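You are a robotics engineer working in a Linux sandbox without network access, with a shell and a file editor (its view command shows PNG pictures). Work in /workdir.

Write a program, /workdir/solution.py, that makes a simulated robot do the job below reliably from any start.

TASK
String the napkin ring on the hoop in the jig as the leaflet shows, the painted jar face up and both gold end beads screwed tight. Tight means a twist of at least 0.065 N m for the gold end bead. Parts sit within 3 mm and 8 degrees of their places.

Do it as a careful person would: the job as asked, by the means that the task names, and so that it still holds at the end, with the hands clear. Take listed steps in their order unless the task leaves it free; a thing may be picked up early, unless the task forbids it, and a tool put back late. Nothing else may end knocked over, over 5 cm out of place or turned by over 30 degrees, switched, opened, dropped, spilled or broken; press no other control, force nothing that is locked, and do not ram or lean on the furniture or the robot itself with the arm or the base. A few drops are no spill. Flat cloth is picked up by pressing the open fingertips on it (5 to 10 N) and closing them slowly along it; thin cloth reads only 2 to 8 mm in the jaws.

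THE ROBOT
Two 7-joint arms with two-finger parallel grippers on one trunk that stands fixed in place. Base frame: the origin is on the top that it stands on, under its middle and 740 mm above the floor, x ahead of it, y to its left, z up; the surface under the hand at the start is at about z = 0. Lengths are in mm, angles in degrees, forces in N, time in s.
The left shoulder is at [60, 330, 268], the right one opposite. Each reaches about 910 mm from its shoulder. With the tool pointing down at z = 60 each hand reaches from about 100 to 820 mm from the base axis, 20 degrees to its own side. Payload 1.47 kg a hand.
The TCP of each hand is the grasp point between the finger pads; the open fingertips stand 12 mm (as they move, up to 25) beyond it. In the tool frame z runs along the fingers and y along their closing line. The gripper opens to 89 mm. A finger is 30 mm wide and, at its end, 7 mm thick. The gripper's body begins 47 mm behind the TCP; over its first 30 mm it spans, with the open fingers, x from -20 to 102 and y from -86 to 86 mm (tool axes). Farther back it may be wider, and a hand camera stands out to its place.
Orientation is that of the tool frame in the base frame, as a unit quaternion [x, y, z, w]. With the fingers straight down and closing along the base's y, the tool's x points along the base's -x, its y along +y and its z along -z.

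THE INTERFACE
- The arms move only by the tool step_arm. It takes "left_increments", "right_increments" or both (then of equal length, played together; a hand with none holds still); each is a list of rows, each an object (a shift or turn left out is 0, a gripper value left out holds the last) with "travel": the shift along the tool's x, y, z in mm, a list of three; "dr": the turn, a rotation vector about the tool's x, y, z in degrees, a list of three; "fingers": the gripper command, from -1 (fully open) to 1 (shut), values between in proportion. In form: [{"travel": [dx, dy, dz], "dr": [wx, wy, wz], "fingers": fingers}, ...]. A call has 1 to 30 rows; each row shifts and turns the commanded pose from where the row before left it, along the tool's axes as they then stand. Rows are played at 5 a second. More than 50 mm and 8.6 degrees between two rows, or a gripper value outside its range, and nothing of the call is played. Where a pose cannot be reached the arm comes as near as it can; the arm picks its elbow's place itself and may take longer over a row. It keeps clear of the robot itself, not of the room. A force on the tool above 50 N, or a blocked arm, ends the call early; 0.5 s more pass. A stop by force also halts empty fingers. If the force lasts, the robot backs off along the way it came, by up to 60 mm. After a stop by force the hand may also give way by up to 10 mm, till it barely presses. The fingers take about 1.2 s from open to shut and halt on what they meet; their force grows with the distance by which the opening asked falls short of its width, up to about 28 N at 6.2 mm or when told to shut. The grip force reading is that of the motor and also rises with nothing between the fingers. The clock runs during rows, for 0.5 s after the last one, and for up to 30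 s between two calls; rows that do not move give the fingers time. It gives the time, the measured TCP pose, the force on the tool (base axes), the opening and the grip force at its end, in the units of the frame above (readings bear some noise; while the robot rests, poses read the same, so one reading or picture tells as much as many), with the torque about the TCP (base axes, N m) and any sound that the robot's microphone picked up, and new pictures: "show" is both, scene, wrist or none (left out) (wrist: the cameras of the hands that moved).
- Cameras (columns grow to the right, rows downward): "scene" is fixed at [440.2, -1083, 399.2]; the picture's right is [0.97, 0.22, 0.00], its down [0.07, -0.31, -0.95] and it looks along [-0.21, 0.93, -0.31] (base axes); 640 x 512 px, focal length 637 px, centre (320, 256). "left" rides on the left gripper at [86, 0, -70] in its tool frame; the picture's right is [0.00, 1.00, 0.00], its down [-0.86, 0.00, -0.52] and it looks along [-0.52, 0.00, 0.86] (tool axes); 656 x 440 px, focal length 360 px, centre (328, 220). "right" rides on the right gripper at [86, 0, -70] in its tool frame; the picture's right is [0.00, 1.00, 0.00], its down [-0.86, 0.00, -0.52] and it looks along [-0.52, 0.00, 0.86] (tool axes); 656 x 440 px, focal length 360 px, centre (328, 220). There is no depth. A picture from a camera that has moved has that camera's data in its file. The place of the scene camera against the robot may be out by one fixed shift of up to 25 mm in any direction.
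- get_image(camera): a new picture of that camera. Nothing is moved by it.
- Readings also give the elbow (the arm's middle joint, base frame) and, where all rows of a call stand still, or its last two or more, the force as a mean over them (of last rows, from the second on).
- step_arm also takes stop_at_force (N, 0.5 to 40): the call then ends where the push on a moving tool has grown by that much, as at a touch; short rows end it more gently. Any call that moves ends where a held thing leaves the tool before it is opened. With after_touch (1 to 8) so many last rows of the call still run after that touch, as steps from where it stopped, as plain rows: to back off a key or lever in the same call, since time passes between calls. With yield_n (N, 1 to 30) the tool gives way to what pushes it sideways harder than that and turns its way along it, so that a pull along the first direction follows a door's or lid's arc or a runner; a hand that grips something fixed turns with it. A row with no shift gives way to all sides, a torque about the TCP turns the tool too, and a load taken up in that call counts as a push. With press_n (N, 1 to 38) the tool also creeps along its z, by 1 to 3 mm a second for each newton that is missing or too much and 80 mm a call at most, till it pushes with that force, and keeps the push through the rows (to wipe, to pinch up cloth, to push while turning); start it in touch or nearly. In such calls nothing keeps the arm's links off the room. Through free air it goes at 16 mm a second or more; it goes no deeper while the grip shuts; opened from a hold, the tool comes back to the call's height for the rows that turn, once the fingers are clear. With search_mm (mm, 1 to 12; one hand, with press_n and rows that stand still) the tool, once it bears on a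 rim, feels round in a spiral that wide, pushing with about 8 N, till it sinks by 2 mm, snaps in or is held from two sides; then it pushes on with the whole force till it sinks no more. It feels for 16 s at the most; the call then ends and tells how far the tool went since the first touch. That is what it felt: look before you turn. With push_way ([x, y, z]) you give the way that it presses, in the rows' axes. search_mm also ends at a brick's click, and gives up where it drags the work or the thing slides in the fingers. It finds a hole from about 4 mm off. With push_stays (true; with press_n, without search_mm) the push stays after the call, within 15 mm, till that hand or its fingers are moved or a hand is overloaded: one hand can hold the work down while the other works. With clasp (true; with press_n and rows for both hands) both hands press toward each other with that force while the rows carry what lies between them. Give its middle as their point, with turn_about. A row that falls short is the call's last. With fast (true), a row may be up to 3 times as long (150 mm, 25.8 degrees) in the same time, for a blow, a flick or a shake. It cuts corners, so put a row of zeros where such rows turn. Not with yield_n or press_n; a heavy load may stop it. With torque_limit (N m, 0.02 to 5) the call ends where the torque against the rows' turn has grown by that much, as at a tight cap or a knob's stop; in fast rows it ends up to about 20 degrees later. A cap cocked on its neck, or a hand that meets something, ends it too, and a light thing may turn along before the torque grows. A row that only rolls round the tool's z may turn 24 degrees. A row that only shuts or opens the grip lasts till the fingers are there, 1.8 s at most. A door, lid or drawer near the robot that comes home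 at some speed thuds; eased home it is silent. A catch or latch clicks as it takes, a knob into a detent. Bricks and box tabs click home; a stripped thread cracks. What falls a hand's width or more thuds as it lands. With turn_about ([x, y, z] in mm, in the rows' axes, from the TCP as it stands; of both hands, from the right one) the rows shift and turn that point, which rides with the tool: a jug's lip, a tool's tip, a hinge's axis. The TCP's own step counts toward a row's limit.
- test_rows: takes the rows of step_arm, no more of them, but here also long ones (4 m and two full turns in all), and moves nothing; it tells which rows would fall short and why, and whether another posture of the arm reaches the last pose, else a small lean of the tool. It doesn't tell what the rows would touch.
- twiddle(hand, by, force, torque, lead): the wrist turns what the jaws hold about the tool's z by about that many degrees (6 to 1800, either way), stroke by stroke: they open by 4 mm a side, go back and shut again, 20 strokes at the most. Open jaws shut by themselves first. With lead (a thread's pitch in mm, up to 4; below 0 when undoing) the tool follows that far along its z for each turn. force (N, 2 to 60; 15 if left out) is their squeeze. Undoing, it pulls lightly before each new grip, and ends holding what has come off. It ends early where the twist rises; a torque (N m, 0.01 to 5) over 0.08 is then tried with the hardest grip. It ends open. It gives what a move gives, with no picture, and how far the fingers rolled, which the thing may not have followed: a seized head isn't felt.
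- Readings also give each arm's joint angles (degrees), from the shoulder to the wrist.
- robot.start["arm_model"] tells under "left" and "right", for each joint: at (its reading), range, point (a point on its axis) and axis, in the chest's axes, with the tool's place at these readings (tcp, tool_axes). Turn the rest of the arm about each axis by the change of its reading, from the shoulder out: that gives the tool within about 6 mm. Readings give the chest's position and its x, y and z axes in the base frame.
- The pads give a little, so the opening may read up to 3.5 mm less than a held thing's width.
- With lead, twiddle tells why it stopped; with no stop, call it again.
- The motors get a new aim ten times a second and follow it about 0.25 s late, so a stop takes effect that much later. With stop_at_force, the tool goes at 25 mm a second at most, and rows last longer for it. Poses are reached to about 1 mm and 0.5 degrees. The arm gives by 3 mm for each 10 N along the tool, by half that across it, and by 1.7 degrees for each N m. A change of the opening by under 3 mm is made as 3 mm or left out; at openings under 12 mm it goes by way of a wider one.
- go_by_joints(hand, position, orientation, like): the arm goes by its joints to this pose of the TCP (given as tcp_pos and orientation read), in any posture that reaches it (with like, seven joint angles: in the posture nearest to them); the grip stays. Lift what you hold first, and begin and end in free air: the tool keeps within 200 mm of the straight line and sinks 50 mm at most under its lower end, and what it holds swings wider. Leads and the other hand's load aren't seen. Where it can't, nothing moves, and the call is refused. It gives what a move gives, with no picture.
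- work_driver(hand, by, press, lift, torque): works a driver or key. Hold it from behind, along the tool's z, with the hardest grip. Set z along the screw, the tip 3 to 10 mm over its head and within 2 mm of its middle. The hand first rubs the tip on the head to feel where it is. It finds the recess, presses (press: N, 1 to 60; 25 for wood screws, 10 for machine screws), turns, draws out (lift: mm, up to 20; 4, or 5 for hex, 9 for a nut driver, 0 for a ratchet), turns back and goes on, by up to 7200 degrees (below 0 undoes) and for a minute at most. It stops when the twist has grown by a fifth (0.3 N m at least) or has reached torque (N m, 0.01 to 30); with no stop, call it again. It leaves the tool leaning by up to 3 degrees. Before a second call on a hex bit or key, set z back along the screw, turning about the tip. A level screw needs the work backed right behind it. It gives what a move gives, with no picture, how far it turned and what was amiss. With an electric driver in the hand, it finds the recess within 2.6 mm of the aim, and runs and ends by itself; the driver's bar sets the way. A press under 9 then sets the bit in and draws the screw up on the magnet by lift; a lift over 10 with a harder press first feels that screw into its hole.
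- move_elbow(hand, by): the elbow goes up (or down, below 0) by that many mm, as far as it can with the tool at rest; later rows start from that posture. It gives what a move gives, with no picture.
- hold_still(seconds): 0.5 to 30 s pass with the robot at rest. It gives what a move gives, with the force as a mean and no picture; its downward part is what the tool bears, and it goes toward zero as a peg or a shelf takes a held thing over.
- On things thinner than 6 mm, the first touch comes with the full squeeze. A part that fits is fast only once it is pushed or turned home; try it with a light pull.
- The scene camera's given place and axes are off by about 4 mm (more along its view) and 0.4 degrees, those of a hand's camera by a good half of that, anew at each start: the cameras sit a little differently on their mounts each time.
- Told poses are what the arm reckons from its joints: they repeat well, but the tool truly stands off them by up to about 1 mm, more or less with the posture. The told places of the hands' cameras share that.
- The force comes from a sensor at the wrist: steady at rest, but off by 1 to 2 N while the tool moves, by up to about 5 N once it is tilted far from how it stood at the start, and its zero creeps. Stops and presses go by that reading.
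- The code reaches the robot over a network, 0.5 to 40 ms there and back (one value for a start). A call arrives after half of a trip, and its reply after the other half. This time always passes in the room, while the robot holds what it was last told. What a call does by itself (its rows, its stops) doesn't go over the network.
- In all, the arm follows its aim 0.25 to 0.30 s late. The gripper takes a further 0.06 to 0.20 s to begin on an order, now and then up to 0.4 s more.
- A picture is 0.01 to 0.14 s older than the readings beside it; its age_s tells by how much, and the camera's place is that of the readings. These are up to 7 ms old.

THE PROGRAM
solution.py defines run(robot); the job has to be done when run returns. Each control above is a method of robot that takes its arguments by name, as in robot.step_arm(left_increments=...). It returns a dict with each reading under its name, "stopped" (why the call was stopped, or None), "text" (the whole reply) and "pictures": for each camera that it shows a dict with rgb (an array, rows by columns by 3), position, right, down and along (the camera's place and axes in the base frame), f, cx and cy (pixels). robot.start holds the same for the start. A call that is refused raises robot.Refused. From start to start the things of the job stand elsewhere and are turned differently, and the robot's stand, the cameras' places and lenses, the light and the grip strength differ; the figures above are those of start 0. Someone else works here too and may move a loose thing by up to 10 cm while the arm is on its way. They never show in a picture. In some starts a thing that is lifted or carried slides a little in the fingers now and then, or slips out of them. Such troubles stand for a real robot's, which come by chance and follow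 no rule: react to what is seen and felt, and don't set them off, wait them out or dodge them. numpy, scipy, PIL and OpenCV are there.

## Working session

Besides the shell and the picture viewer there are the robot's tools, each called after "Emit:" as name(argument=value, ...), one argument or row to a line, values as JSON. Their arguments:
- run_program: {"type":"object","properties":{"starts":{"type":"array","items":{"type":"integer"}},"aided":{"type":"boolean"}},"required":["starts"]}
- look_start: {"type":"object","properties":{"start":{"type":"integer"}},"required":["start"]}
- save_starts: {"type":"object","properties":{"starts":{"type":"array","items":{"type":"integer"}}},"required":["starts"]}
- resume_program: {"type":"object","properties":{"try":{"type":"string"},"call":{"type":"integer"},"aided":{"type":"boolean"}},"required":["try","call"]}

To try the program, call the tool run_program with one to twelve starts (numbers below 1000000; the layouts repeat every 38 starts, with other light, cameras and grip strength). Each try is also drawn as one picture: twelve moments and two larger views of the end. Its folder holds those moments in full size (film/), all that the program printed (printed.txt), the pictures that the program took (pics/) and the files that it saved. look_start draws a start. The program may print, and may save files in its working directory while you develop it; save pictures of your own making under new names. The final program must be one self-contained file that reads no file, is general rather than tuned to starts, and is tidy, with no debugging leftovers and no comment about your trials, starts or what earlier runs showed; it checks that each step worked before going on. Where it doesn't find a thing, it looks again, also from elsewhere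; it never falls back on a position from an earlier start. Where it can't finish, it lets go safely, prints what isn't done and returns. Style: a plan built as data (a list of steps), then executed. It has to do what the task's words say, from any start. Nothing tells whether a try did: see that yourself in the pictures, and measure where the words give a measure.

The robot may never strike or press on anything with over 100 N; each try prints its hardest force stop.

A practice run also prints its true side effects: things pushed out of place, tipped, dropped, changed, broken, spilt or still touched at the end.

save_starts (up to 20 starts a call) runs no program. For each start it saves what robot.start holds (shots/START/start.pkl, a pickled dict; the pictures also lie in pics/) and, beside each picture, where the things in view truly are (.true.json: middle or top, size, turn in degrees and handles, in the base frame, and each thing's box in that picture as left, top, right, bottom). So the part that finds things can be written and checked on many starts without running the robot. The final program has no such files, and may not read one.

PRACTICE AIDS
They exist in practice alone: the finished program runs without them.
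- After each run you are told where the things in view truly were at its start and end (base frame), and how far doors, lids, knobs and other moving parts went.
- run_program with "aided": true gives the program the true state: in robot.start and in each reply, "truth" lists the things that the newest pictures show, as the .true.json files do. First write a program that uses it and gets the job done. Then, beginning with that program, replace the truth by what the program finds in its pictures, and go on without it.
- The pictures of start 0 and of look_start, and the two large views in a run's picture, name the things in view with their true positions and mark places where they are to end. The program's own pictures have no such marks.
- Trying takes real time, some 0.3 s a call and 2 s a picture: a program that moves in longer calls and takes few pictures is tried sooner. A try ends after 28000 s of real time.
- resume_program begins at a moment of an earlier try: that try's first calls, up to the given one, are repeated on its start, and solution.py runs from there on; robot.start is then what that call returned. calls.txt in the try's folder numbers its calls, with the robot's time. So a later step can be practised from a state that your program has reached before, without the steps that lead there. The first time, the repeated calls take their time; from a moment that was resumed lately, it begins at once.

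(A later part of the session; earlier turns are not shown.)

```bash
cd /workdir; cat src/c2_find.py src/c3_close.py
```

```text
# ---------------------------------------------------------------- finding things from above

# Mean and spread of each material's tones.
TONES = {"table": ((-0.1, 0.0, 0.0), (0.45, 0.045, 0.045)),
         "floor": ((-0.2, 0.60, -0.45), (0.6, 0.15, 0.15)),
         "wood": ((-0.05, 0.33, -0.43), (0.3, 0.06, 0.07)),
         "jig": ((-0.58, 0.35, -0.30), (0.2, 0.06, 0.06)),
         "brass": ((0.15, 0.25, -0.65), (0.4, 0.10, 0.20)),
         "ink": ((-0.15, 0.08, 0.22), (0.3, 0.06, 0.16)),
         "white": ((0.28, 0.16, -0.16), (0.18, 0.05, 0.045)),
         "blue": ((-0.52, 0.07, 0.09), (0.2, 0.045, 0.05)),
         "gold": ((-0.22, 0.31, -0.88), (0.3, 0.08, 0.22)),
         "pink": ((-0.2, 0.70, 0.10), (0.25, 0.10, 0.08))}
RADIUS = {"blue": 9.0, "white": 9.0, "pink": 9.0, "gold": 7.0}
AREA = np.array([[-60.0, -660.0], [980.0, 660.0]])
POSTS = np.array([[-35.0, 0.0, 81.0], [35.0, 0.0, 81.0]])
STAND = np.array([[x, y, z] for x in (-210, 210) for y, z in ((-96.5, 0), (96.5, 0), (38.5, 265))], float)
BOARDS = {"bead board": ((75, 52), grid([-50, 0, 50], [-26, 26], [0])),
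          "medallion board": ((60, 62), grid([-35, 35], [-27, 27], [0]))}


def likeness(tones, *kinds, slack=(1, 1, 1)):
    """From 0 to 1: how well tones match the best of these materials."""
    misses = [(tones - np.float32(mean)) ** 2 @ np.float32(np.multiply(spread, slack) ** -2)
              for mean, spread in map(TONES.get, kinds)]
    return np.nan_to_num(np.exp(-0.2 * np.min(misses, 0)))


def patch(x, y, hollow=(0, 0)):
    """Points that fill a rectangle, given by its half sides, but for a hollow in its middle."""
    points = grid(np.arange(1 - x, x, 2), np.arange(1 - y, y, 2))
    return points[(np.abs(points) > hollow).any(1)]


def disc(radius, hollow=0.0):
    points = grid(*[np.arange(-int(radius), radius + 0.1)] * 2)
    return points[(norm(points) <= radius) & (norm(points) >= hollow)]


class Chart:
    """Maps of the table top, merged from several views."""

    def __init__(self, views, step, area=AREA):
        self.views, self.step, self.corner = views, step, area[0]
        xs, ys = (np.arange(low, high, step) for low, high in area.T)
        self.points = grid(xs, ys, [0]).reshape(len(xs), len(ys), 3)
        self.layers = {}

    def tones(self, z):
        """What the views show at height z, on average."""
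        if z not in self.layers:
            shown = np.array([view.at_points(self.points + z * UP) for view in self.views])
            count = np.float32(np.sum(~np.isnan(shown), 0))
            self.layers[z] = np.nansum(shown, 0) / np.where(count > 0, count, np.nan)
        return self.layers[z]

    def map(self, z, *kinds):
        return likeness(self.tones(z), *kinds)

    def solid(self, z):
        """Where no view sees through height z to the table or the floor."""
        shown = np.array([view.at_points(self.points + z * UP) for view in self.views])
        return (1 - likeness(shown, "table", "floor").max(0)) * ~np.isnan(shown[..., 0]).all(0)

    def mean(self, image, points, yaw=0.0):
        """At every place, a map's mean over a pattern of points round it."""
        cells = points @ turn("z", yaw)[:2, :2].T / self.step
        half = int(np.abs(cells).max()) + 1
        kernel = np.histogram2d(*cells.T, bins=[np.arange(-half - 0.5, half + 1)] * 2)[0]
        return cv2.filter2D(image, -1, kernel / len(points), borderType=cv2.BORDER_CONSTANT)

    def peak(self, score):
        return self.points[np.unravel_index(np.argmax(score), score.shape)].copy(), score.max()

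    def match(self, parts, yaws):
        """The place and turn at which a thing's parts (map, points, weight) fit best, and how well."""
        def best(yaw):
            at, score = self.peak(sum(weight * self.mean(image, points, yaw) for image, points, weight in parts))
            return Frame(at, yaw), score

        coarse = max(map(best, yaws), key=lambda found: found[1])[0].yaw
        return max(map(best, coarse + np.linspace(-0.6, 0.6, 7) * (yaws[1] - yaws[0])), key=lambda found: found[1])

    def inside(self, frame, x, y):
        return (np.abs(frame.local(self.points)[..., :2]) < [x, y]).all(-1)


def find_stand(views):
    chart = Chart(views, 5.0)
    low, high = chart.solid(0), chart.solid(240)
    rim = patch(230, 116, (212, 98))
    return chart.match([(low, patch(210, 96), 1), (low, patch(210, 10) - [0, 86], 0.5),
                        (low, rim[rim[:, 1] < 0], -1), (high, patch(205, 6) + [0, 30], 0.5)], np.arange(0, 360, 6))


def find_jig(chart):
    dark, brass = chart.map(28, "jig"), chart.map(2, "brass")
    plates = np.vstack([patch(8, 11) + [x, 0] for x in (-61, 61)])
    return chart.match([(dark, patch(49, 18), 1), (dark, patch(65, 34, (55, 24)), -1), (brass, plates, 0.7)],
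                       np.arange(0, 180, 6))


def find_boards(chart):
    wood, table, found = chart.map(8, "wood"), chart.map(8, "table"), {}
    while len(found) < len(BOARDS):
        fits = {name: chart.match([(wood, patch(x, y), 0.5), (wood - table, patch(x, y, (x - 8, y - 8)), 0.25),
                                   (table - wood, patch(x + 8, y + 8, (x, y)), 0.25)], np.arange(0, 180, 6))
                for name, ((x, y), _) in BOARDS.items() if name not in found}
        name = max(fits, key=lambda name: fits[name][1])
        found[name] = fits[name]
        wood = np.where(chart.inside(fits[name][0], *BOARDS[name][0]), 0, wood)
    return found


def find_ground(chart):
    """Points of the bare table top, well inside its edges."""
    bare = chart.mean(chart.map(0, "table"), disc(15)) > 0.5
    labels, _ = ndimage.label(bare)
    top = np.argwhere(labels == 1 + np.argmax(np.bincount(labels.ravel())[1:]))
    inside = cv2.fillConvexPoly(np.zeros(bare.shape, np.uint8), cv2.convexHull(np.int32(top[:, ::-1])), 1)
    safe = ndimage.distance_transform_edt(np.pad(inside, 1))[1:-1, 1:-1] * chart.step > 100
    return chart.points[::6, ::6][(safe & ndimage.binary_erosion(bare, iterations=8))[::6, ::6]]


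def find_medallion(chart):
    eyelets = np.vstack([disc(7) + [x, 0] for x in (-35, 35)])
    fits = []
    for z in (24, 13, 4):
        white, ink = chart.map(z, "white"), chart.map(z, "ink")
        gold = likeness(chart.tones(z), "gold", slack=(3, 2, 1)) - chart.map(z, "wood", "table")
        frame, score = chart.match([(ink, disc(14), 1), (white, disc(25, 20), 1), (white + ink, disc(38, 31), -1),
                                    (gold, eyelets, 0.5)], np.arange(0, 180, 10))
        fits.append((Frame(frame.at + z * UP, frame.yaw), score))
    return max(fits, key=lambda found: found[1])


def find_beads(chart, kind, taken):
    """Likely places of beads of a kind, with their scores, best first; none within the mask taken."""
    radius, heights, scores = RADIUS[kind], (7, 15, 22), []
    around = [disc(3.5) + way[:2] * (radius + 7) for way in ring(8)]
    for z in heights:
        tones = chart.tones(z)
        like = likeness(cv2.GaussianBlur(tones, (3, 3), 1), kind)
        alike, ground = (np.sort([chart.mean(image, side) for side in around], 0)
                         for image in (like, likeness(tones, "table", "wood")))
        scores.append((chart.mean(like, disc(radius - 2)) - alike[-2]) * np.clip(2 * ground[3:6].mean(0), 0, 1))
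    score, found = np.where(taken, 0, np.max(scores, 0)), []
    while score.max() > 0.1 and len(found) < 5:
        at, value = chart.peak(score)
        here = norm(chart.points - at)
        found.append((at + heights[np.argmax(np.array(scores)[:, here == 0])] * UP, value))
        score[here < 1.7 * radius] = 0
    return found


# ---------------------------------------------------------------- measuring things from near by

WAYS = all_ways(1500)
SHADE = (4, 1.6, 1.6)
MARKS = {"blue": 8.8, "white": 7.4, "gold": 5.1}  # how far from a bead's middle its pattern or its hole shows
CLEAR_BALL = {"blue": 0.45, "white": 0.7, "gold": 0.7}  # the least scores at which a bead counts as seen
CLEAR_HOLE = {"blue": 0.1, "white": 0.2, "gold": 0.3}
EYELETS = POSTS * [1, 1, 0]
THICKNESS = 4.2


def ball_map(view, kind, guess):
    """For a square facing the camera round a guess, half a mm a cell: how well a bead's colour and rim show there."""
    radius, steps = RADIUS[kind], np.arange(-32, 32.1, 0.5)
    square = guess + grid(steps, steps).reshape(len(steps), -1, 2) @ view.facing(guess)
    cells = grid(steps, steps)[:, ::-1].reshape(len(steps), -1, 2) * 2 + len(steps) / 2
    rgb = cv2.GaussianBlur(view.at_points(square, view.rgb), (3, 3), 0.7)
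    like = likeness(cv2.GaussianBlur(view.at_points(square), (11, 11), 2.5), kind, slack=SHADE)
    colour = rim = 0
    for way in ring(40)[:, :2] * 2:
        inner, outer, beyond = (sample(rgb, cells + way * (radius + r)) for r in (-0.7, 0.7, 2.1))
        rim += np.nan_to_num(np.tanh(norm(outer - inner) / 30) - 0.7 * np.tanh(norm(beyond - outer) / 30))
        colour += np.nan_to_num(sample(like, cells + way * radius * 0.6) - sample(like, cells + way * (radius + 3)))
    return np.float32(0.7 * colour + rim) / 40


def spot_ball(views, kind, guess, reach):
    """Where, within reach of a guess, the views best show a bead of this kind, and how clearly (1 is clear enough)."""
    maps, best = [ball_map(view, kind, guess) for view in views], guess
    for span in (np.array(reach), np.minimum(reach, 1.5)):
        places = best + grid(*[np.linspace(-r, r, 2 * int(np.clip(r, 5, 15)) + 1) for r in span])
        shown = 0
        for view, image in zip(views, maps):
            sight = places - view.at
            flat = sight * (norm(guess - view.at) / (sight @ view.way_to(guess)))[:, None] @ view.facing(guess).T
            shown += np.nan_to_num(sample(image, flat[:, ::-1] * 2 + len(image) / 2)) / len(views)
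        index = np.argmax(shown - 0.003 * norm(places - guess))
        best = places[index]
    return best, shown[index] / CLEAR_BALL[kind]


def fit_ball(views, kind, guess, spread):
    """A bead's middle from its outline in the views, and the share of the outline that shows."""
    circle = ring(48)[:, :2]

    def outline(at):
        rims = [view.project(at + RADIUS[kind] * circle @ view.facing(at)) for view in views]
        return [(rim, np.roll(rim, -1, 0) - np.roll(rim, 1, 0) + rim) for rim in rims]

    return fit_outline(outline, [view.rgb for view in views], guess, spread, (2, 1.5), 2.5)


def surface(view, kind, at):
    """A bead's brightness, less its slow changes, in each of WAYS, and how squarely the view shows each."""
    way = view.way_to(at)
    centre = fit_ball([view], kind, spot_ball([view], kind, at, (2, 2, 2))[0], (1, 1, 1))[0]
    centre -= way * ((centre - at) @ way)
    light = view.at_points(centre + MARKS[kind] * WAYS)[:, 0]
    weight = np.clip((WAYS @ -way - 0.3) / 0.3, 0, 1) * ~np.isnan(light)
    light = np.nan_to_num(light)
    light = np.minimum(light, np.percentile(light[weight > 0], 50 if kind == "gold" else 90))
    near = np.exp(7 * (WAYS @ WAYS.T)) * weight
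    return light - near @ light / near.sum(1), weight


def find_hole(surfaces, kind):
    """The way that a bead's hole opens, and how clearly it shows: as a dark spot, or as the blue lattice's axis."""
    cosines = np.clip(WAYS @ WAYS.T, -1, 1)
    light, weight = sum(a * b for a, b in surfaces), sum(b for _, b in surfaces)
    if kind == "blue":
        east = unit(np.cross(UP, WAYS))
        around = np.exp(5j * np.arctan2(np.cross(WAYS, east) @ WAYS.T, east @ WAYS.T))
        across, band = 6.3 * np.arcsin(cosines), np.abs(cosines) < 0.93
        waves = [(band * np.cos(n * across) * around ** n) @ light / weight.sum() for n in (1, 2)]
        spins = np.exp(2j * np.pi * np.arange(24) / 24)
        score = -np.real(np.outer(waves[0], spins) + np.outer(waves[1], spins ** 2)).min(1)
    else:
        cap = (cosines if kind == "gold" else np.abs(cosines)) > np.cos(1.5 / MARKS[kind])
        score = -(cap @ light) / (cap @ weight + 0.5 * cap.sum(1) / (1 + (kind != "gold")))
    return WAYS[np.argmax(score)], score.max() / CLEAR_HOLE[kind]


def spot_post(views, guess, low):
    """Where the views best show a post's tip, judged by its stretch above the height low, and how clearly."""
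    stretch = np.outer(np.linspace(low, 79, 10) - guess[2], UP)
    images = [np.dstack([cv2.GaussianBlur(view.rgb, (3, 3), 0.6), view.tones[..., 2]]) for view in views]
    best = guess
    for steps in (np.arange(-6, 6.1, 0.3), np.arange(-0.5, 0.51, 0.05)):
        places, score = best + grid(steps, steps, [0]), 0
        for view, image in zip(views, images):
            side = unit(np.cross(UP, view.way_to(guess)))
            shown = {s: view.at_points(places[:, None] + stretch + s * side, image)
                     for s in (-2.7, -1.9, -1.1, 1.1, 1.9, 2.7)}
            for way in (-1, 1):
                inner, outer, beyond = (shown[way * s] for s in (1.1, 1.9, 2.7))
                edge = np.tanh(norm((outer - inner)[..., :3]) / 40) - 0.7 * np.tanh(norm((beyond - outer)[..., :3]) / 40)
                brass = np.tanh(3 * (outer - inner)[..., 3])
                score += np.nan_to_num(edge + brass).mean(1) / (4 * len(views))
        index = np.argmax(score - 0.004 * norm(places - guess) ** 2)
        best = places[index]
    return best, score[index]


def placed(x):
    """The point and the axes that six numbers stand for: x, y, z, roll, pitch, yaw."""
    return x[:3], turn("z", x[5]) @ turn("y", x[4]) @ turn("x", x[3])


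def medallion_outline(views, x):
    """Where the painted face and the eyelets show when the middle of the medallion's top is placed at x."""
    at, axes = placed(x)
    face, arc = ring(48), ring(24)[ring(24)[:, 0] > -0.6]
    points = np.vstack([face * [25.45, 27.45, 0], EYELETS[0] - 7.25 * arc, EYELETS[1] + 7.25 * arc])
    out = np.vstack([face, -arc, arc])
    along, outlines = 0.3 * np.cross(UP, out), []
    for view in views:
        wall = (np.sum(out * ((view.at - at) @ axes - points), 1) > 0) & (np.arange(len(out)) >= len(face))
        edge = points - np.outer(wall, THICKNESS * UP)
        outlines.append((view.project(at + edge @ axes.T), view.project(at + (edge + along) @ axes.T)))
    return outlines


def fit_medallion(views, guess, spread, changes):
    """The medallion's place as six numbers, tried from a guess with each change, and the share of its outline."""
    def fit(start, reaches):
        return fit_outline(lambda x: medallion_outline(views, x), [view.rgb for view in views],
                           start, spread, reaches, 2.5)

    best, _ = max((fit(guess + change, (7, 4, 2)) for change in changes), key=lambda found: found[1])
    return fit(best, (2, 1.5))
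```

```bash
cd /workdir; cat src/d_arm.py src/e_bench.py
```

```text
# ---------------------------------------------------------------- moving an arm

class Arm:
    """One arm: free moves by its joints round the obstacles, short moves in straight lines."""

    def __init__(self, robot, side, room):
        self.robot, self.side, self.room = robot, side, room
        self.sign = 1 if side == "left" else -1
        self.kinematics = Kinematics(robot.start, side)
        self.reply = robot.start
        self.aim = self.pose()
        self.load = np.zeros((0, 2, 3))
        self.mount = Mount()
        self.other, self.rest_posture, self.parked = None, None, False

    def read(self, name):
        return np.array(self.reply[f"{self.side}_{name}"], float)

    def pose(self):
        return self.read("tcp_pos"), Rotation.from_quat(self.read("orientation")).as_matrix()

    def joints(self):
        return self.read("joint angles")

    def opening(self):
        return float(self.read("gripper_width"))

    def boxes(self, opening=None):
        return np.vstack([hand_boxes(self.opening() if opening is None else opening), self.load])

    def column(self):
        shoulder = self.kinematics.shoulder
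        return np.vstack([rod(shoulder * [1, 1, 0], shoulder - 80 * UP, 54), balls(shoulder, 95),
                          balls(ring(36) * 59 + shoulder * [1, 1, 0] + 4 * UP, 7)])

    def body(self, q):
        """The whole arm in a posture, as an obstacle to the other one."""
        p, R, _, _ = self.kinematics.forward(q)
        hand = balls(p + np.array([[0, 0, -30], [40, 0, -90]]) @ R.T, 85)
        return np.vstack([self.column(), link_balls(self.kinematics, q), hand])

    def obstacles(self, without=()):
        """What the links and what the hand must keep clear of, with the other arm at its rest."""
        rest = self.other.rest_posture if self.other.rest_posture is not None else self.other.joints()
        cloud = np.vstack([self.room.cloud(without), self.other.body(rest)])
        return cloud, np.vstack([cloud, self.column()])

    def clearance(self, p, R, boxes, without=(), level=0.0):
        return min(hand_gap(self.obstacles(without)[1], p, R, boxes, level))

    def link_gap(self, q, cloud):
        links = link_balls(self.kinematics, q)
        return min(ball_gap(links, cloud), (links[3:, 2] - links[3:, 3]).min())

    def posture(self, p, R, like=None):
        """The easiest posture for a pose that keeps the links clear, and its strain."""
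        options = self.kinematics.inverse(p, R)
        if not len(options):
            return None, np.inf
        strain = self.kinematics.strain(options)
        cost = strain if like is None else strain + (norm(options - like) / 40) ** 2
        cloud = self.obstacles()[0]
        for i in np.argsort(cost)[:24]:
            if strain[i] < 9 and self.link_gap(options[i], cloud) > 8:
                return options[i], strain[i]
        return None, np.inf

    def effort(self, poses, opening, without=()):
        """How awkward and how tight it is to take the hand through these poses; infinite where it can't be done."""
        cloud, boxes = self.obstacles(without)[1], hand_boxes(opening)
        gaps, heights = np.array([hand_gap(cloud, p, R, boxes) for p, R in poses]).T
        if gaps.min() < 1.5 or heights.min() < 0:
            return np.inf
        last, worst = None, 0
        for p, R in poses:
            q, strain = self.posture(p, R, like=last)
            if q is None or last is not None and np.abs(q - last).max() > 50:
                return np.inf
            last, worst = q, max(worst, strain)
        return worst + 12 / gaps.min() + ((norm((p - self.kinematics.shoulder)[:2]) - 400) / 300) ** 2

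    def gap(self, q, clouds, boxes):
        p, R, _, _ = self.kinematics.forward(q)
        return min(*hand_gap(clouds[1], p, R, boxes, self.room.level), self.link_gap(q, clouds[0]) + 6)

    def route(self, goal):
        """Postures that lead to the goal by straight, clear moves of the joints."""
        start, clouds, boxes = self.joints(), self.obstacles(), self.boxes()
        wanted = min(14, self.gap(start, clouds, boxes) - 1.5, self.gap(goal, clouds, boxes) - 1.5)
        known = {}

        def clear(a, b):
            key = a.tobytes() + b.tobytes()
            if key not in known:
                count = int(np.abs(b - a) @ [11, 11, 6, 9, 4, 5, 2] / 12) + 2
                steps = np.linspace(a, b, count)[np.argsort(np.arange(count) * 0.618 % 1)]
                known[key] = all(self.gap(q, clouds, boxes) >= wanted for q in steps)
            return known[key]

        def ways_out(q):
            p, R, _, _ = self.kinematics.forward(q)
            inward = unit((self.kinematics.shoulder - p) * [1, 1, 0])
            stops = [p - 70 * R[:, 2]] + [p + (z - p[2]) * UP + pull * inward
                                          for z, pull in ((160, 0), (250, 0), (360, 0), (360, 100)) if z > p[2]]
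            postures = (self.posture(stop, R, like=q)[0] for stop in stops)
            return [[]] + [[via] for via in postures if via is not None]

        if clear(start, goal):
            return [goal]
        middles = [[]] + [[self.rest_posture]] * (self.rest_posture is not None)
        paths = [[start] + a + b + c + [goal] for a in ways_out(start) for b in middles for c in ways_out(goal)]
        for path in sorted(paths, key=lambda path: np.abs(np.diff(path, axis=0)).sum() + 10 * len(path)):
            if all(clear(a, b) for a, b in zip(path, path[1:])):
                return path[1:]
        raise Trouble("no clear way for the arm")

    def travel(self, goal):
        """Goes to a posture through free air."""
        if goal is not self.rest_posture:
            self.other.park()
        path = self.route(goal)
        self.parked = False
        for q in path:
            p, R, _, _ = self.kinematics.forward(q)
            try:
                self.reply = self.robot.go_by_joints(hand=self.side, position=p.tolist(), like=q.tolist(),
                                                     orientation=Rotation.from_matrix(R).as_quat().tolist())
            except self.robot.Refused as refusal:
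                raise Trouble(f"the arm can't go there ({refusal})") from refusal
            arrived = not self.reply["stopped"] and norm(self.pose()[0] - p) < 4
            self.aim = (p, R) if arrived else self.pose()
            if not arrived:
                raise Trouble(f"the arm was held up ({self.reply['stopped']})")

    def go(self, p, R):
        q, _ = self.posture(p, R)
        if q is None:
            raise Trouble("the pose is out of reach")
        self.travel(q)

    def park(self):
        if self.rest_posture is not None and not self.parked:
            self.travel(self.rest_posture)
            self.parked = True

    def rows(self, stops, pace):
        """Rows that shift the aim through the given points, by at most pace mm a row."""
        (p, R), rows = self.aim, []
        for stop in stops:
            count = int(np.ceil(norm(stop - p) / pace)) or 1
            rows += [{"travel": ((stop - p) @ R / count).tolist()} for _ in range(count)]
            p = stop
        return rows

    def step(self, rows, **options):
        """Plays rows; tells whether they were stopped."""
        self.parked = False
        for first in range(0, len(rows), 30):
            self.reply = self.robot.step_arm(**{f"{self.side}_increments": rows[first:first + 30]}, **options)
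            if self.reply["stopped"]:
                return True
        return False

    def shift(self, *stops, pace=20.0, **options):
        """Moves in straight lines without turning; tells whether a touch ended the move."""
        start, R = self.aim
        touched = self.step(self.rows(stops, pace), **options)
        end, here = stops[-1], self.pose()[0]
        if touched or norm(here - end) > 4:
            way = unit(end - start)
            on_line = start + way * ((here - start) @ way)
            end = on_line if norm(on_line - here) < 2.5 else here
        self.aim = (end, R)
        return touched

    def glide(self, *stops, **options):
        """Moves in straight lines that have to be free."""
        if self.shift(*stops, **options) or norm(self.aim[0] - stops[-1]) > 4:
            raise Trouble(f"the hand was held up ({self.reply['stopped']})")

    def feel(self, stop, pace=1.0):
        """Creeps toward a point; tells whether it touched something on the way."""
        return self.shift(stop, pace=pace, stop_at_force=3)

    def swing(self, goal, pace=6.0, about=(0, 0, 0), **options):
        """Turns the hand to other axes, about a point of the tool frame; tells whether that was stopped."""
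        p, R = self.aim
        twist = Rotation.from_matrix(R.T @ goal).as_rotvec(degrees=True)
        count = int(np.ceil(norm(twist) / pace - 1e-6)) or 1
        stopped = self.step([{"dr": (twist / count).tolist()}] * count, turn_about=list(about), **options)
        if stopped:
            done = Rotation.from_matrix(R.T @ self.pose()[1]).as_rotvec() @ unit(twist)
            goal = R @ Rotation.from_rotvec(done * unit(twist)).as_matrix()
        self.aim = (p + (R - goal) @ about, goal)
        return stopped

    def fingers(self, opening):
        """Sets the opening; zero squeezes what is between the pads."""
        if opening == 0 or abs(opening - self.opening()) > 2:
            self.step([{"fingers": float(np.clip(1 - 2 * opening / OPEN, -1, 1))}, {}])

    def picture(self):
        return self.robot.get_image(camera=self.side)["pictures"][self.side]

    def look(self):
        return self.mount.view(self.picture(), *self.pose(), self.opening())


# ---------------------------------------------------------------- the bench and what lies on it

# Where the left camera stands for the survey (x, y), with the tool's yaw and lean; the right one mirrors it.
SURVEY = [(400, 440, -150, 25), (560, 290, -170, 31), (720, 110, 170, 31),
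          (470, 60, 180, 25), (320, 130, -160, 10), (250, 60, -170, 20)]


# Heights of a part's middle (of the medallion's top) over what it stands on, and in its place on the hoop.
MIDDLE = {"blue": 8.0, "white": 8.0, "gold": 5.4, "medallion": THICKNESS}
SEAT = {"blue": 45.8, "white": 62.3, "medallion": 74.4, "gold": 82.1}
PEG = 22.0


@dataclass(eq=False)
class Part:
    """A loose part. hole is the way that a bead's hole opens, once it has been inspected."""
    kind: str
    at: np.ndarray
    hole: np.ndarray = None
    yaw: float = 0.0

    def balls(self):
        if self.kind != "medallion":
            return balls(self.at, RADIUS[self.kind] + 2 * (self.hole is None))
        points = np.vstack([ring(24) * 25, ring(12) * 15, [[0, 0, 0]], grid([-38, -32, 32, 38], [-3, 3], [0])])
        return balls(Frame(self.at, self.yaw).place(points - 2.5 * UP), 4)


def tilt(kind, hole):
    """How far a bead is from standing as it has to on a post."""
    off = angle(hole, -UP)
    return off if kind == "gold" else np.minimum(off, 180 - off)


def shown_from(way):
    """How well each of WAYS on a ball shows to a camera that stands this way from it."""
    return np.clip((WAYS @ way - 0.35) / 0.25, 0, 1)


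class Bench:
    """Both arms, and what is known of the things before them."""

    def __init__(self, robot):
        self.room = Room()
        self.arms = [Arm(robot, side, self.room) for side in ("left", "right")]
        self.arms[0].other, self.arms[1].other = self.arms[::-1]
        self.jig = self.tips = self.ground = None
        self.parts, self.surveys, self.stale, self.mounted = [], 0, True, False

    def get_ready(self):
        """Takes both hands above all that stands on the table, each to its rest."""
        self.room.level = 285
        for arm in self.arms:
            if arm.aim[0][2] < 330:
                arm.shift(np.r_[arm.aim[0][:2], 330], pace=30)
        for arm in self.arms:
            rest = arm.kinematics.shoulder * [1, 1, 0] + [220, arm.sign * 250, 350]
            posture = arm.posture(rest, tool_axes(-arm.sign * 150))[0]
            arm.travel(posture)
            arm.rest_posture, arm.parked = posture, True

    def overview(self):
        """Pictures of the whole table from above, each time from somewhat different places."""
        offset, views = turn("z", 140 * self.surveys)[:, 0] * 45 * (self.surveys > 0), []
        self.surveys += 1
        for arm in sorted(self.arms, key=lambda arm: arm.parked):
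            arm.fingers(OPEN)
            shots = []
            for x, y, yaw, lean in SURVEY:
                R = tool_axes(arm.sign * yaw, lean)
                with suppress(Trouble):
                    arm.go(np.array([x, arm.sign * y, 435.0]) + offset - R @ CAMERA_AT, R)
                    shots.append((arm.picture(), *arm.pose(), arm.opening()))
            if not arm.mount.known and not (shots and arm.mount.calibrate([shot[0] for shot in shots])):
                raise Trouble(f"the {arm.side} camera doesn't show its fingers")
            views += [arm.mount.view(*shot) for shot in shots]
        robot = [np.vstack([ring(12) * 70 + arm.kinematics.shoulder * [1, 1, z] for z in (0, 1.2)]) for arm in self.arms]
        robot += [np.vstack([ring(12) * 55, ring(12) * 55 + 40 * UP]), grid([-110, 85], [-30, 30], [75, 105])]
        for view, body in itertools.product(views, robot):
            view.hide(body)
        return views

    def hoop(self):
        """The posts with all that may be on them, as an obstacle."""
        top = Part("medallion", self.jig.at + SEAT["medallion"] * UP, yaw=self.jig.yaw)
        return np.vstack([rod(tip - 40 * UP, tip, 9) for tip in self.tips] + [top.balls()] * self.mounted)

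    def survey(self):
        """Finds the leaflet, the jig, the boards and the loose parts."""
        self.read_overview(self.overview())
        self.stale = False

    def read_overview(self, views):
        def hide(corners):
            for view in views:
                view.hide(corners)

        stand, score = find_stand(views)
        if score < 0.9:
            raise Trouble("the leaflet isn't in sight")
        if self.jig is None:
            jig, score = find_jig(Chart(views, 3.0))
            if score < 0.7:
                raise Trouble("the jig isn't in sight")
            self.jig, self.tips = jig, jig.place(POSTS)
        stand.yaw += 180 * (stand.local(self.jig.at)[1] > 0)
        slope = grid(np.linspace(-210, 210, 30), np.linspace(0, 1, 21))
        faces = [np.outer(slope[:, 0], [1, 0, 0]) + [0, y, 0] + np.outer(slope[:, 1], [0, 38.5 - y, 265]) for y in (-90, 90)]
        things = {"trunk": trunk(), "leaflet": balls(stand.place(np.vstack(faces)), 14),
                  "jig": np.vstack([balls(self.jig.place(block((-49, -18, 0), (49, 18, 30), 5)), 6),
                                    balls(self.jig.place(grid([-66, -58, 58, 66], [-8, 0, 8], [0])), 5)]),
                  "hoop": self.hoop()}
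        hide(stand.place(STAND * [1.04, 1.08, 1.04]))
        hide(self.jig.place(grid([-50, 50], [-19, 19], [0, 31])))
        for tip in self.tips:
            hide(tip + grid([-10, 10], [-10, 10], [-50, 8]))

        if self.mounted:
            hide(self.jig.at + SEAT["medallion"] * UP + ring(16) * 33)
        medallion, score = find_medallion(Chart(views, 3.0))
        chart, fine = Chart(views, 3.0), Chart(views, 2.0)
        taken, found = fine.inside(self.jig, 73, 18), []
        if score > 1.0 and not self.mounted:
            found.append((Part("medallion", medallion.at, yaw=medallion.yaw), True))
            hide(medallion.place(np.vstack([ring(16) * 30, grid([-43, 43], [-7, 7], [0])])))
            taken |= fine.inside(medallion, 44, 8) | fine.inside(medallion, 24, 24)
        for name, (board, score) in find_boards(chart).items():
            (x, y), pegs = BOARDS[name]
            if found and name == "medallion board" and norm(medallion.at - board.at) < 45:
                board.yaw += 90 * np.round((medallion.yaw - board.yaw) / 90)
            if score > 0.45:
                things[name] = balls(board.place(block((-x, -y, 0), (x, y, 8), 4)), 4.3)
                things[name + " pegs"] = np.vstack([balls(board.place(pegs + 10 * UP), 5), balls(board.place(pegs + 19 * UP), 4)])
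        for kind in RADIUS:
            found += [(Part(kind, at), score > (0.25 if rank < 2 else 0.5))
                      for rank, (at, score) in enumerate(find_beads(fine, kind, taken))]
        self.parts = [part for part, _ in found]
        self.room.things = {**things, **{part: part.balls() for part, likely in found if likely}}
        self.room.level = 20
        self.ground = find_ground(chart)

    def forget(self, part):
        self.parts = [other for other in self.parts if other is not part]
        self.room.things.pop(part, None)

    def note(self, part):
        """Keeps a part's new place, in the stead of whatever was thought to lie there."""
        for other in self.parts:
            if other is part or norm(other.at - part.at) < 11:
                self.forget(other)
        self.parts.insert(0, part)
        self.room.things[part] = part.balls()

    def look_at(self, point, gain, own):
        """A close view of a point, from the open side that gain rates highest; None where no side gains."""
        options = []
        for azimuth, rise, distance in grid(np.arange(0, 360, 20), (22, 35, 50, 65, 85), (140, 190, 250)):
            way = turn("z", azimuth) @ turn("y", -rise)[:, 0]
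            R = tool_axes(azimuth + 180, rise + CAMERA_TILT - 90)
            worth = gain(way) * np.sqrt(140 / distance)
            for arm in self.arms:
                change = angle(R[:, 1], arm.aim[1][:, 1]) / 1800 + 0.3 * arm.parked
                span = norm((point - arm.kinematics.shoulder)[:2])
                options.append((worth * (1 - change - abs(span - 420) / 1000), arm, point + distance * way, R))
        cloud = self.room.cloud([own])
        for worth, arm, eye, R in sorted(options, key=lambda option: -option[0]):
            if worth <= 0:
                break
            p = eye - R @ CAMERA_AT
            if in_sight(cloud, eye, point, 5) and arm.clearance(p, R, hand_boxes(OPEN), level=12) > 12:
                posture, strain = arm.posture(p, R)
                if strain < 5:
                    with suppress(Trouble):
                        arm.travel(posture)
                        arm.fingers(OPEN)
                        return arm.look()
        return None

    def views_round(self, point, own, most, lowest=-0.6):
        """Yields a growing list of close views of a point, each from the side that adds most to those before."""
        unseen, views = (WAYS[:, 2] > lowest) * 1.0, []
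        for _ in range(most):
            view = self.look_at(point, lambda way: unseen @ shown_from(way), own)
            if view is None:
                return
            unseen *= 1 - 0.85 * shown_from(-view.way_to(point))
            views.append(view)
            yield views

    def inspect(self, bead):
        """Looks at a bead from several sides for its place and its hole; tells whether it is there."""
        kind, at, surfaces = bead.kind, None, []
        for views in self.views_round(bead.at, bead, 8 if kind == "gold" else 5):
            if at is None:
                spot, clarity = spot_ball(views, kind, bead.at, (12, 12, 12))
                if clarity < 0.6 or len(views) > 3:
                    break
                if clarity < 1 or len(views) < 2:
                    continue
                at = spot
            at = fit_ball(views, kind, at, (1, 1, 1))[0]
            surfaces += [surface(view, kind, at) for view in views[len(surfaces):]]
            hole, clarity = (-UP, 1) if kind != "gold" and abs(at[2] - PEG) < 2.5 else find_hole(surfaces, kind)
            if clarity >= 1 and len(views) > 1 + (kind == "gold"):
                break
        if at is None:
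            self.forget(bead)
            return False
        upright = tilt(kind, hole) < 30 or kind == "gold" and clarity < 1
        levels = np.r_[np.array([0, 8]) + (MIDDLE[kind] if upright else RADIUS[kind] - 0.6), PEG]
        level = levels[np.argmin(np.abs(levels - at[2]))]
        if abs(level - at[2]) < 2.5:
            at = fit_ball(views, kind, np.r_[at[:2], level], (1, 1, 0.02))[0]
        bead.at, bead.hole = at, -UP if upright else hole
        self.note(bead)
        return True

    def inspect_medallion(self, medallion):
        """Looks at the medallion from two sides for its place and its turn; tells whether it is there."""
        views = [[], *self.views_round(medallion.at, medallion, 2, lowest=0.3)][-1]
        share = 0
        if len(views) == 2:
            frame, _ = find_medallion(Chart(views, 1.5, medallion.at[:2] + [[-66], [66]]))
            changes = grid([0], [0], [-2, 2], [0], [0], np.arange(0, 180, 15))
            x, share = fit_medallion(views, np.r_[frame.at, 0, 0, frame.yaw], (3, 3, 4, 5, 5, 8), changes)
        if share < 0.5:
            self.forget(medallion)
            return False
        medallion.at, medallion.yaw = x[:3], x[5]
        self.note(medallion)
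        return True
```

```bash
cd /workdir; cat src/f_hands.py src/g_job.py
```

```text
# ---------------------------------------------------------------- taking parts and putting them down

WIDTH = {"blue": 17.0, "white": 17.0, "gold": 13.3, "medallion": 57.6}  # the opening with the part held
AJAR = {"blue": 30.0, "white": 30.0, "gold": 25.0, "medallion": 74.0}  # the opening for passing round it
TIP_GAP = 1.8  # how far the fingertips stay above what a part stands on
STROKE = 120.0


@dataclass
class Hold:
    """A way to hold a part: with which arm and tool axes, and where in the tool frame the part then is.
    lean is the tool's lean for putting it down again; direct, whether it may go to the hoop as it is."""
    part: Part
    arm: Arm
    R: np.ndarray
    at: np.ndarray
    lean: float = 0.0
    direct: bool = True


def grips(kind):
    """Places for a bead between the pads, each with the leans that keep the fingers off the table."""
    tip, inset = tip_reach(WIDTH[kind]), 3.5 if kind == "gold" else 4.5
    return [(np.array([0, 0, tip + TIP_GAP - MIDDLE[kind]]), np.array([0.0])),
            (np.array([inset - 15, 0, tip - inset]), np.array([-5.0, 8, 20, 35, 50, 60, 70])),
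            (np.array([15 - inset, 0, tip - inset]), np.array([-25.0, -12, 0]))]


def approach(point, at, R):
    """Stops that lead the hand to where a point lies at a given place of the tool frame."""
    p = point - R @ at
    return [p + 18 * UP - 40 * R[:, 2], p + 18 * UP, p]


def cheapest(options, effort):
    """Of options (cost, choice), the choice with the least sum of cost and effort; None if none can be done."""
    best, least = None, np.inf
    for cost, choice in sorted(options, key=lambda option: option[0]):
        if cost > least - 1:
            break
        total = cost + effort(choice)
        if total < least:
            best, least = choice, total
    return best


class Hands(Bench):
    """Takes parts up, and puts them down where they can be taken better."""

    def __init__(self, robot):
        super().__init__(robot)
        self.hold, self.failed = None, []

    def post_stops(self, post, R):
        """Two places beside a post, and one above it, from which the camera sees it past what is held."""
        return [self.tips[post] + 58 * UP + side * R[:, 1] for side in (-45, 45, 0)]

    def post_effort(self, arm, R, kind, posts):
        stops = [stop for post in posts for stop in self.post_stops(post, R)]
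        low = np.r_[self.tips[posts].mean(0)[:2], SEAT[kind] + 17]
        rolls = np.linspace(0, STROKE, 5) if kind == "gold" else [0]
        poses = [(stop, R) for stop in stops] + [(low, R @ turn("z", roll)) for roll in rolls]
        return arm.effort(poses, AJAR[kind], ["hoop"])

    def post_axes(self, arm, kind, post):
        """The easiest tool axes for an arm to bring a bead to a post; None if it can't."""
        return cheapest([(0, tool_axes(yaw)) for yaw in range(0, 360, 20)],
                        lambda R: self.post_effort(arm, R, kind, [post]))

    def hold_effort(self, hold):
        part = hold.part
        without = [part] + list(BOARDS) * bool(part.at[2] > 11)
        poses = [(stop, hold.R) for stop in approach(part.at, hold.at, hold.R)]
        tried = sum(arm is hold.arm and angle(R[:, 0], hold.R[:, 0]) < 25 for arm, R in self.failed)
        return hold.arm.effort(poses, AJAR[part.kind], without) + 4 * tried

    def bead_hold(self, bead, arms):
        """The best hold for a bead: one that takes it to the hoop with one of these arms, or else rights it most."""
        options = []
        if bead.kind == "gold" and not self.mounted and norm(bead.at - self.jig.at) < 80:
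            arms = []  # the medallion would come to lie over it
        for arm, (at, leans) in itertools.product(self.arms, grips(bead.kind)):
            for lean, yaw in grid(leans, heading(bead.hole) + np.arange(0, 360, 15)):
                R = tool_axes(yaw, lean)
                tilts = tilt(bead.kind, tool_axes(yaw, leans) @ (bead.hole @ R))
                costs = np.where(tilts < 22, 10 + tilts / 6, 20 + tilts / 8) + (abs(lean) + abs(leans)) / 70 + (at[0] != 0)
                direct = at[0] == 0 and tilts[0] < 1 and arm in arms
                hold = Hold(bead, arm, R, at, leans[np.argmin(costs)], direct)
                options.append(((0 if direct else costs.min()) + 0.5 * arm.parked, hold))
        hold = cheapest(options, self.hold_effort)
        if hold is None:
            raise Trouble(f"no hand can get at the {bead.kind} bead")
        return hold

    def sight(self, part, view):
        """Measures a part's place anew, just before it is taken."""
        if part.kind == "medallion":
            x, share = fit_medallion([view], np.r_[part.at, 0, 0, part.yaw], (2, 2, 0.5, 2, 2, 3), [0])
            at, there = x[:3], share > 0.5 and abs(x[5] - part.yaw) < 5
        else:
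            at, clarity = spot_ball([view], part.kind, part.at, (6, 6, 0))
            at, there = fit_ball([view], part.kind, at, (1, 1, 0.1))[0], clarity > 0.75
        if not there or norm(at - part.at) > 4:
            self.stale = True
            raise Trouble(f"the {part.kind} part is no longer where it was")
        part.at = at

    def take(self, hold):
        """Looks at a part once more, grips it and lifts it."""
        part, arm, R = hold.part, hold.arm, hold.R
        arm.go(approach(part.at, hold.at, R)[0], R)
        arm.fingers(AJAR[part.kind])
        self.sight(part, arm.look())
        out, above, down = approach(part.at, hold.at, R)
        self.failed.append((arm, R))
        self.stale = True
        try:
            arm.glide(out, above, pace=12, stop_at_force=8)
            if arm.feel(down, pace=1.5):
                if arm.aim[0][2] > down[2] + 2:
                    raise Trouble(f"the fingers touched something by the {part.kind} part")
                arm.glide(arm.aim[0] + UP)
            arm.fingers(0)
            if abs(arm.opening() - WIDTH[part.kind]) > 2.5:
                arm.fingers(AJAR[part.kind])
                raise Trouble(f"the fingers didn't close on the {part.kind} part")
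            hold.at = (part.at - arm.pose()[0]) @ R * [1, 0, 1]
            self.hold, self.stale = hold, False
            self.failed.pop()
            half = np.array([43, 29, 5]) if part.kind == "medallion" else RADIUS[part.kind]
            arm.load = np.array([[hold.at - half, hold.at + half]])
            self.forget(part)
        finally:
            arm.shift(above, out, pace=8)
        self.check_hold()

    def check_hold(self):
        hold = self.hold
        if abs(hold.arm.opening() - WIDTH[hold.part.kind]) > 3.5:
            raise Trouble(f"the {hold.part.kind} part has slipped in the fingers")

    def let_go(self):
        hold, self.hold = self.hold, None
        hold.arm.load = hold.arm.load[:0]
        hold.arm.fingers(AJAR[hold.part.kind])

    def free_spots(self, arm):
        """Places on the table with room all round, within easy reach, and their costs."""
        cloud = np.vstack([self.room.cloud()] + [other.column() for other in self.arms])
        room = np.array([(norm(cloud[:, :2] - spot[:2]) - cloud[:, 3]).min() for spot in self.ground])
        worker = min(self.arms, key=lambda other: abs(norm((self.jig.at - other.kinematics.shoulder)[:2]) - 400))
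        costs = np.maximum(130 - room, 0) / 12 + norm(self.ground - self.jig.at) / 250
        for each in (arm, worker):
            costs += ((norm((self.ground - each.kinematics.shoulder)[:, :2]) - 430) / 170) ** 2
        best = np.argsort(np.where(room > 55, costs, np.inf))[:24:2]
        return zip(self.ground[best], costs[best])

    def put_down(self):
        """Sets what is held on a free spot of the table."""
        hold = self.hold
        part, arm, kind = hold.part, hold.arm, hold.part.kind
        rise = RADIUS.get(kind, 8) * UP

        def effort(choice):
            spot, R = choice
            return arm.effort([(stop, R) for stop in approach(spot + rise, hold.at, R)], AJAR[kind])

        choice = cheapest([(cost, (spot, tool_axes(yaw, hold.lean)))
                           for spot, cost in self.free_spots(arm) for yaw in range(0, 360, 30)], effort)
        if choice is None:
            raise Trouble("there is no free spot within reach")
        spot, R = choice
        out, above, down = approach(spot + rise, hold.at, R)
        arm.go(out, R)
        arm.glide(above, down + 8 * UP, pace=10)
        arm.feel(down - 8 * UP, pace=0.8)
        self.check_hold()
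        self.let_go()
        arm.glide(above, out, pace=8)
        self.note(Part(kind, spot + MIDDLE[kind] * UP, yaw=heading(R[:, 0])))

    def recover(self):
        """Frees the hands after a step has failed."""
        if self.hold and self.hold.arm.opening() > 5:
            self.put_down()
        elif self.hold:
            self.let_go()
            self.stale = True

    def loose(self, kind, known=()):
        """The likeliest loose part of a kind, inspected."""
        if self.stale:
            self.survey()
        for part in [part for part in self.parts if part.kind == kind and part not in known]:
            if part in self.parts and (self.inspect_medallion(part) if kind == "medallion" else
                                       part.hole is not None or self.inspect(part)):
                if all(norm(part.at - other.at) > 11 for other in known):
                    return part
        self.stale = True
        raise Trouble(f"no {kind} part is to be seen")

    def set_out(self, kind, posts):
        """Direct holds for a bead for each post. Beads that lie badly are first righted on a free spot."""
        holds = []
        for post in posts:
            arms = [arm for arm in self.arms if self.post_axes(arm, kind, post) is not None]
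            for _ in range(6):
                hold = self.bead_hold(self.loose(kind, [hold.part for hold in holds]), arms)
                if hold.direct:
                    holds.append(hold)
                    break
                self.take(hold)
                self.put_down()
            else:
                raise Trouble(f"the {kind} bead won't stand upright")
        return holds


# ---------------------------------------------------------------- the job

TIGHT = 0.09  # N m


class Job(Hands):
    """The steps of the job, and their checks."""

    def views_of_post(self, arm, R, post):
        first, second, _ = self.post_stops(post, R)
        if norm(arm.aim[0] - first) > 150 or angle(arm.aim[1][:, 0], R[:, 0]) > 1 or arm.aim[0][2] < first[2] - 1:
            arm.go(first, R)
        views = []
        for stop in (first, second):
            arm.glide(stop, pace=30)
            views.append(arm.look())
        return views

    def fit_top(self, views):
        """The place of the medallion on the hoop, as a point and axes."""
        guess = np.r_[self.tips.mean(0)[:2], SEAT["medallion"], 0, 0, heading(self.tips[1] - self.tips[0])]
        x, share = fit_medallion(views, guess, (2, 2, 2, 4, 2, 2), grid([-2, 2], [-2, 2], [0], [0], [0], [0]))
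        if share < 0.45 or abs(x[2] - guess[2]) > 3:
            raise Trouble("the medallion doesn't show in its place")
        return placed(x)

    def find_post(self, arm, R, kind, post):
        """Measures where a post's tip stands, with the hand that is to bring a part to it."""
        views = self.views_of_post(arm, R, post)
        if kind == "gold":
            at, axes = self.fit_top(views)
            tip = np.r_[(at + axes @ EYELETS[post])[:2], self.tips[post][2]]
        else:
            tip, score = spot_post(views, self.tips[post], 72 if kind == "medallion" else 64)
            if score < 0.2:
                raise Trouble("the post doesn't show")
        self.tips[post] = tip
        return tip

    def lower(self, point, at):
        """Lowers what is held down the post, or both posts, at a point, till it rests in its seat."""
        arm, kind = self.hold.arm, self.hold.part.kind
        R = arm.aim[1]
        for nudge in (0, 1.3, -1.3):
            start = point + (MIDDLE[kind] + 4) * UP - R @ (at + [nudge, 0, 0])
            seat = np.r_[start[:2], SEAT[kind] - R[2] @ at]
            arm.glide(start + 6 * UP, start, pace=10)
            touched = arm.feel(seat - 3 * UP, pace=0.8)
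            if touched and abs(arm.pose()[0][2] - seat[2]) < 2.2:
                self.check_hold()
                return
            arm.glide(start + 6 * UP, pace=4)
            self.check_hold()
        raise Trouble(f"the {kind} part doesn't go down the post")

    def leave(self, arm):
        arm.glide(np.r_[arm.aim[0][:2], self.tips[0][2] + 58], pace=10)

    def thread(self, kind, post):
        """Brings a bead down a post; a gold one also gets its first twist."""
        hold, = self.set_out(kind, [post])
        arm, R = hold.arm, self.post_axes(hold.arm, kind, post)
        self.take(hold)
        tip = self.find_post(arm, R, kind, post)
        arm.glide(self.post_stops(post, R)[2], pace=30)
        self.check_hold()
        view = arm.look().within(*arm.pose())
        at = fit_ball([view], kind, spot_ball([view], kind, hold.at, (8, 0, 0))[0], (1, 0.3, 0.1))[0]
        if norm(at - hold.at) > 2.2:
            raise Trouble(f"the {kind} bead has slid in the fingers")
        at = (at + hold.at) / 2
        self.lower(tip, at)
        if kind == "gold":
            arm.swing(R @ turn("z", STROKE), pace=6, about=at * [1, 1, 0], torque_limit=TIGHT)
        self.let_go()
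        self.leave(arm)

    def threaded(self, kind, post):
        """Whether a bead shows in its seat."""
        seat = np.r_[self.tips[post][:2], SEAT[kind]]
        views = [[], *self.views_round(seat, "hoop", 2, lowest=0)][-1]
        if not views:
            raise Trouble("the hoop can't be looked at")
        at, clarity = spot_ball(views, kind, seat, (4, 4, 6))
        return clarity > 0.8 and norm(at - seat) < 4

    def mount(self):
        """Brings the medallion down both posts, turned no more than it has to be."""
        part = self.loose("medallion")
        yaw = part.yaw + wrap(self.jig.yaw - part.yaw, 180)
        depth = min(7.0, part.at[2] - 8 * (part.at[2] > 9) - 0.8)
        at = np.array([0, 0, tip_reach(WIDTH["medallion"]) - depth])
        options = [(5 * (flip > 0), (Hold(part, arm, tool_axes(part.yaw + side), at), tool_axes(yaw + side + flip)))
                   for arm in self.arms for side in (0, 180) for flip in (0, 180)]
        choice = cheapest(options, lambda c: self.hold_effort(c[0]) + self.post_effort(c[0].arm, c[1], "medallion", [0, 1]))
        if choice is None:
            raise Trouble("no hand can take the medallion to the hoop")
        (hold, R), arm = choice, choice[0].arm
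        self.take(hold)
        tips = np.array([self.find_post(arm, R, "medallion", post) for post in (0, 1)])
        if abs(norm(tips[1] - tips[0]) - 70) > 1.5:
            raise Trouble("the posts don't show at their distance")
        arm.glide(tips.mean(0) + 58 * UP, pace=30)
        self.check_hold()
        p, R = arm.pose()
        changes = grid([-3, 0, 3], [0], [-3, 0], [0], [-8, 0, 8], [0])
        changes[:, :3] = changes[:, :1] * R[:, 0] + changes[:, 2:3] * UP
        x, share = fit_medallion([arm.look()], np.r_[p + R @ hold.at, 0, 0, heading(R[:, 0])], (3, 3, 3, 1, 6, 4), changes)
        if share < 0.5 or abs(x[4]) > 12:
            raise Trouble("the medallion has slid in the fingers")
        at, axes = placed(x * [1, 1, 1, 0, 1, 1])
        arm.swing(turn("z", x[5] + wrap(heading(tips[1] - tips[0]) - x[5], 180)) @ axes.T @ R)
        self.lower(tips.mean(0), (at - p) @ R)
        self.let_go()
        self.leave(arm)

    def on_hoop(self):
        """Whether the medallion shows in its seat, face up."""
        views = [[], *self.views_round(self.jig.at + SEAT["medallion"] * UP, "hoop", 2, lowest=0.3)][-1]
        try:
            self.mounted = bool(views and angle(self.fit_top(views)[1][:, 2], UP) < 8)
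        except Trouble:
            self.mounted = False
        self.room.things["hoop"] = self.hoop()
        return self.mounted

    def tighten(self, post):
        """Screws a gold bead down stroke by stroke, till the twist stops two strokes running."""
        choice = cheapest([(arm.parked, (arm, tool_axes(yaw))) for arm in self.arms for yaw in range(0, 360, 20)],
                          lambda choice: self.post_effort(*choice, "gold", [post]))
        if choice is None:
            raise Trouble("no hand can turn the gold bead")
        arm, R = choice
        arm.fingers(AJAR["gold"])
        views = self.views_of_post(arm, R, post)
        top, axes = self.fit_top(views)
        eyelet = top + axes @ EYELETS[post]
        at, clarity = spot_ball(views, "gold", eyelet + 7 * UP, (3, 3, 3))
        if clarity < 0.6:
            raise Trouble("the gold bead doesn't show on its post")
        at = fit_ball(views, "gold", at, (1, 1, 1))[0]
        down = np.r_[at[:2], eyelet[2] + TIP_GAP + tip_reach(WIDTH["gold"])]
        arm.glide(down + 35 * UP, down + 15 * UP)
        try:
            if arm.feel(down):
                raise Trouble("the fingers touched the hoop")
            was_stopped = False
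            for _ in range(16):
                arm.fingers(0)
                if abs(arm.opening() - WIDTH["gold"]) > 2.5:
                    raise Trouble("the fingers didn't close on the gold bead")
                stopped = arm.swing(R @ turn("z", STROKE), pace=4, torque_limit=TIGHT)
                if stopped and was_stopped and angle(arm.aim[1][:, 0], R[:, 0]) < 25:
                    return True
                was_stopped = stopped
                arm.fingers(AJAR["gold"])
                arm.swing(R, pace=20)
            raise Trouble("the gold bead doesn't get tight")
        finally:
            arm.fingers(AJAR["gold"])
            self.leave(arm)


@dataclass
class Step:
    """What to do, and how to see that it is done; without a check, an action that ends well has checked itself."""
    text: str
    action: callable
    check: callable = None
    arguments: tuple = ()


PLAN = [Step("raise the hands", Job.get_ready),
        Step("find the parts", Job.survey),
        Step("set the gold end beads out clear of the hoop", Job.set_out, None, ("gold", [0, 1])),
        Step("thread a blue bead on the first post", Job.thread, Job.threaded, ("blue", 0)),
        Step("thread a blue bead on the second post", Job.thread, Job.threaded, ("blue", 1)),
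        Step("thread a white bead on the first post", Job.thread, Job.threaded, ("white", 0)),
        Step("thread a white bead on the second post", Job.thread, Job.threaded, ("white", 1)),
        Step("lay the medallion over both posts", Job.mount, Job.on_hoop),
        Step("set a gold end bead on the first post", Job.thread, Job.threaded, ("gold", 0)),
        Step("screw the first gold end bead tight", Job.tighten, None, (0,)),
        Step("set a gold end bead on the second post", Job.thread, Job.threaded, ("gold", 1)),
        Step("screw the second gold end bead tight", Job.tighten, None, (1,))]
TRIES = 8


def carry_out(job, step):
    """Tries a step till it is seen to be done; tells whether it is."""
    for _ in range(TRIES):
        try:
            step.action(job, *step.arguments)
            if step.check is None:
                return True
        except Trouble as trouble:
            print(f"{step.text}: {trouble}")
        try:
            job.recover()
            if step.check and step.check(job, *step.arguments):
                return True
        except Trouble as trouble:
            print(f"{step.text}: {trouble}")
    return False


def run(robot):
    job = Job(robot)
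    left = list(itertools.dropwhile(lambda step: carry_out(job, step), PLAN))
    for arm in job.arms:
        with suppress(Trouble):
            arm.park()
    for step in left:
        print(f"Not done: {step.text}")
    if not left:
        print("The napkin ring is strung and both end beads are tight.")
```

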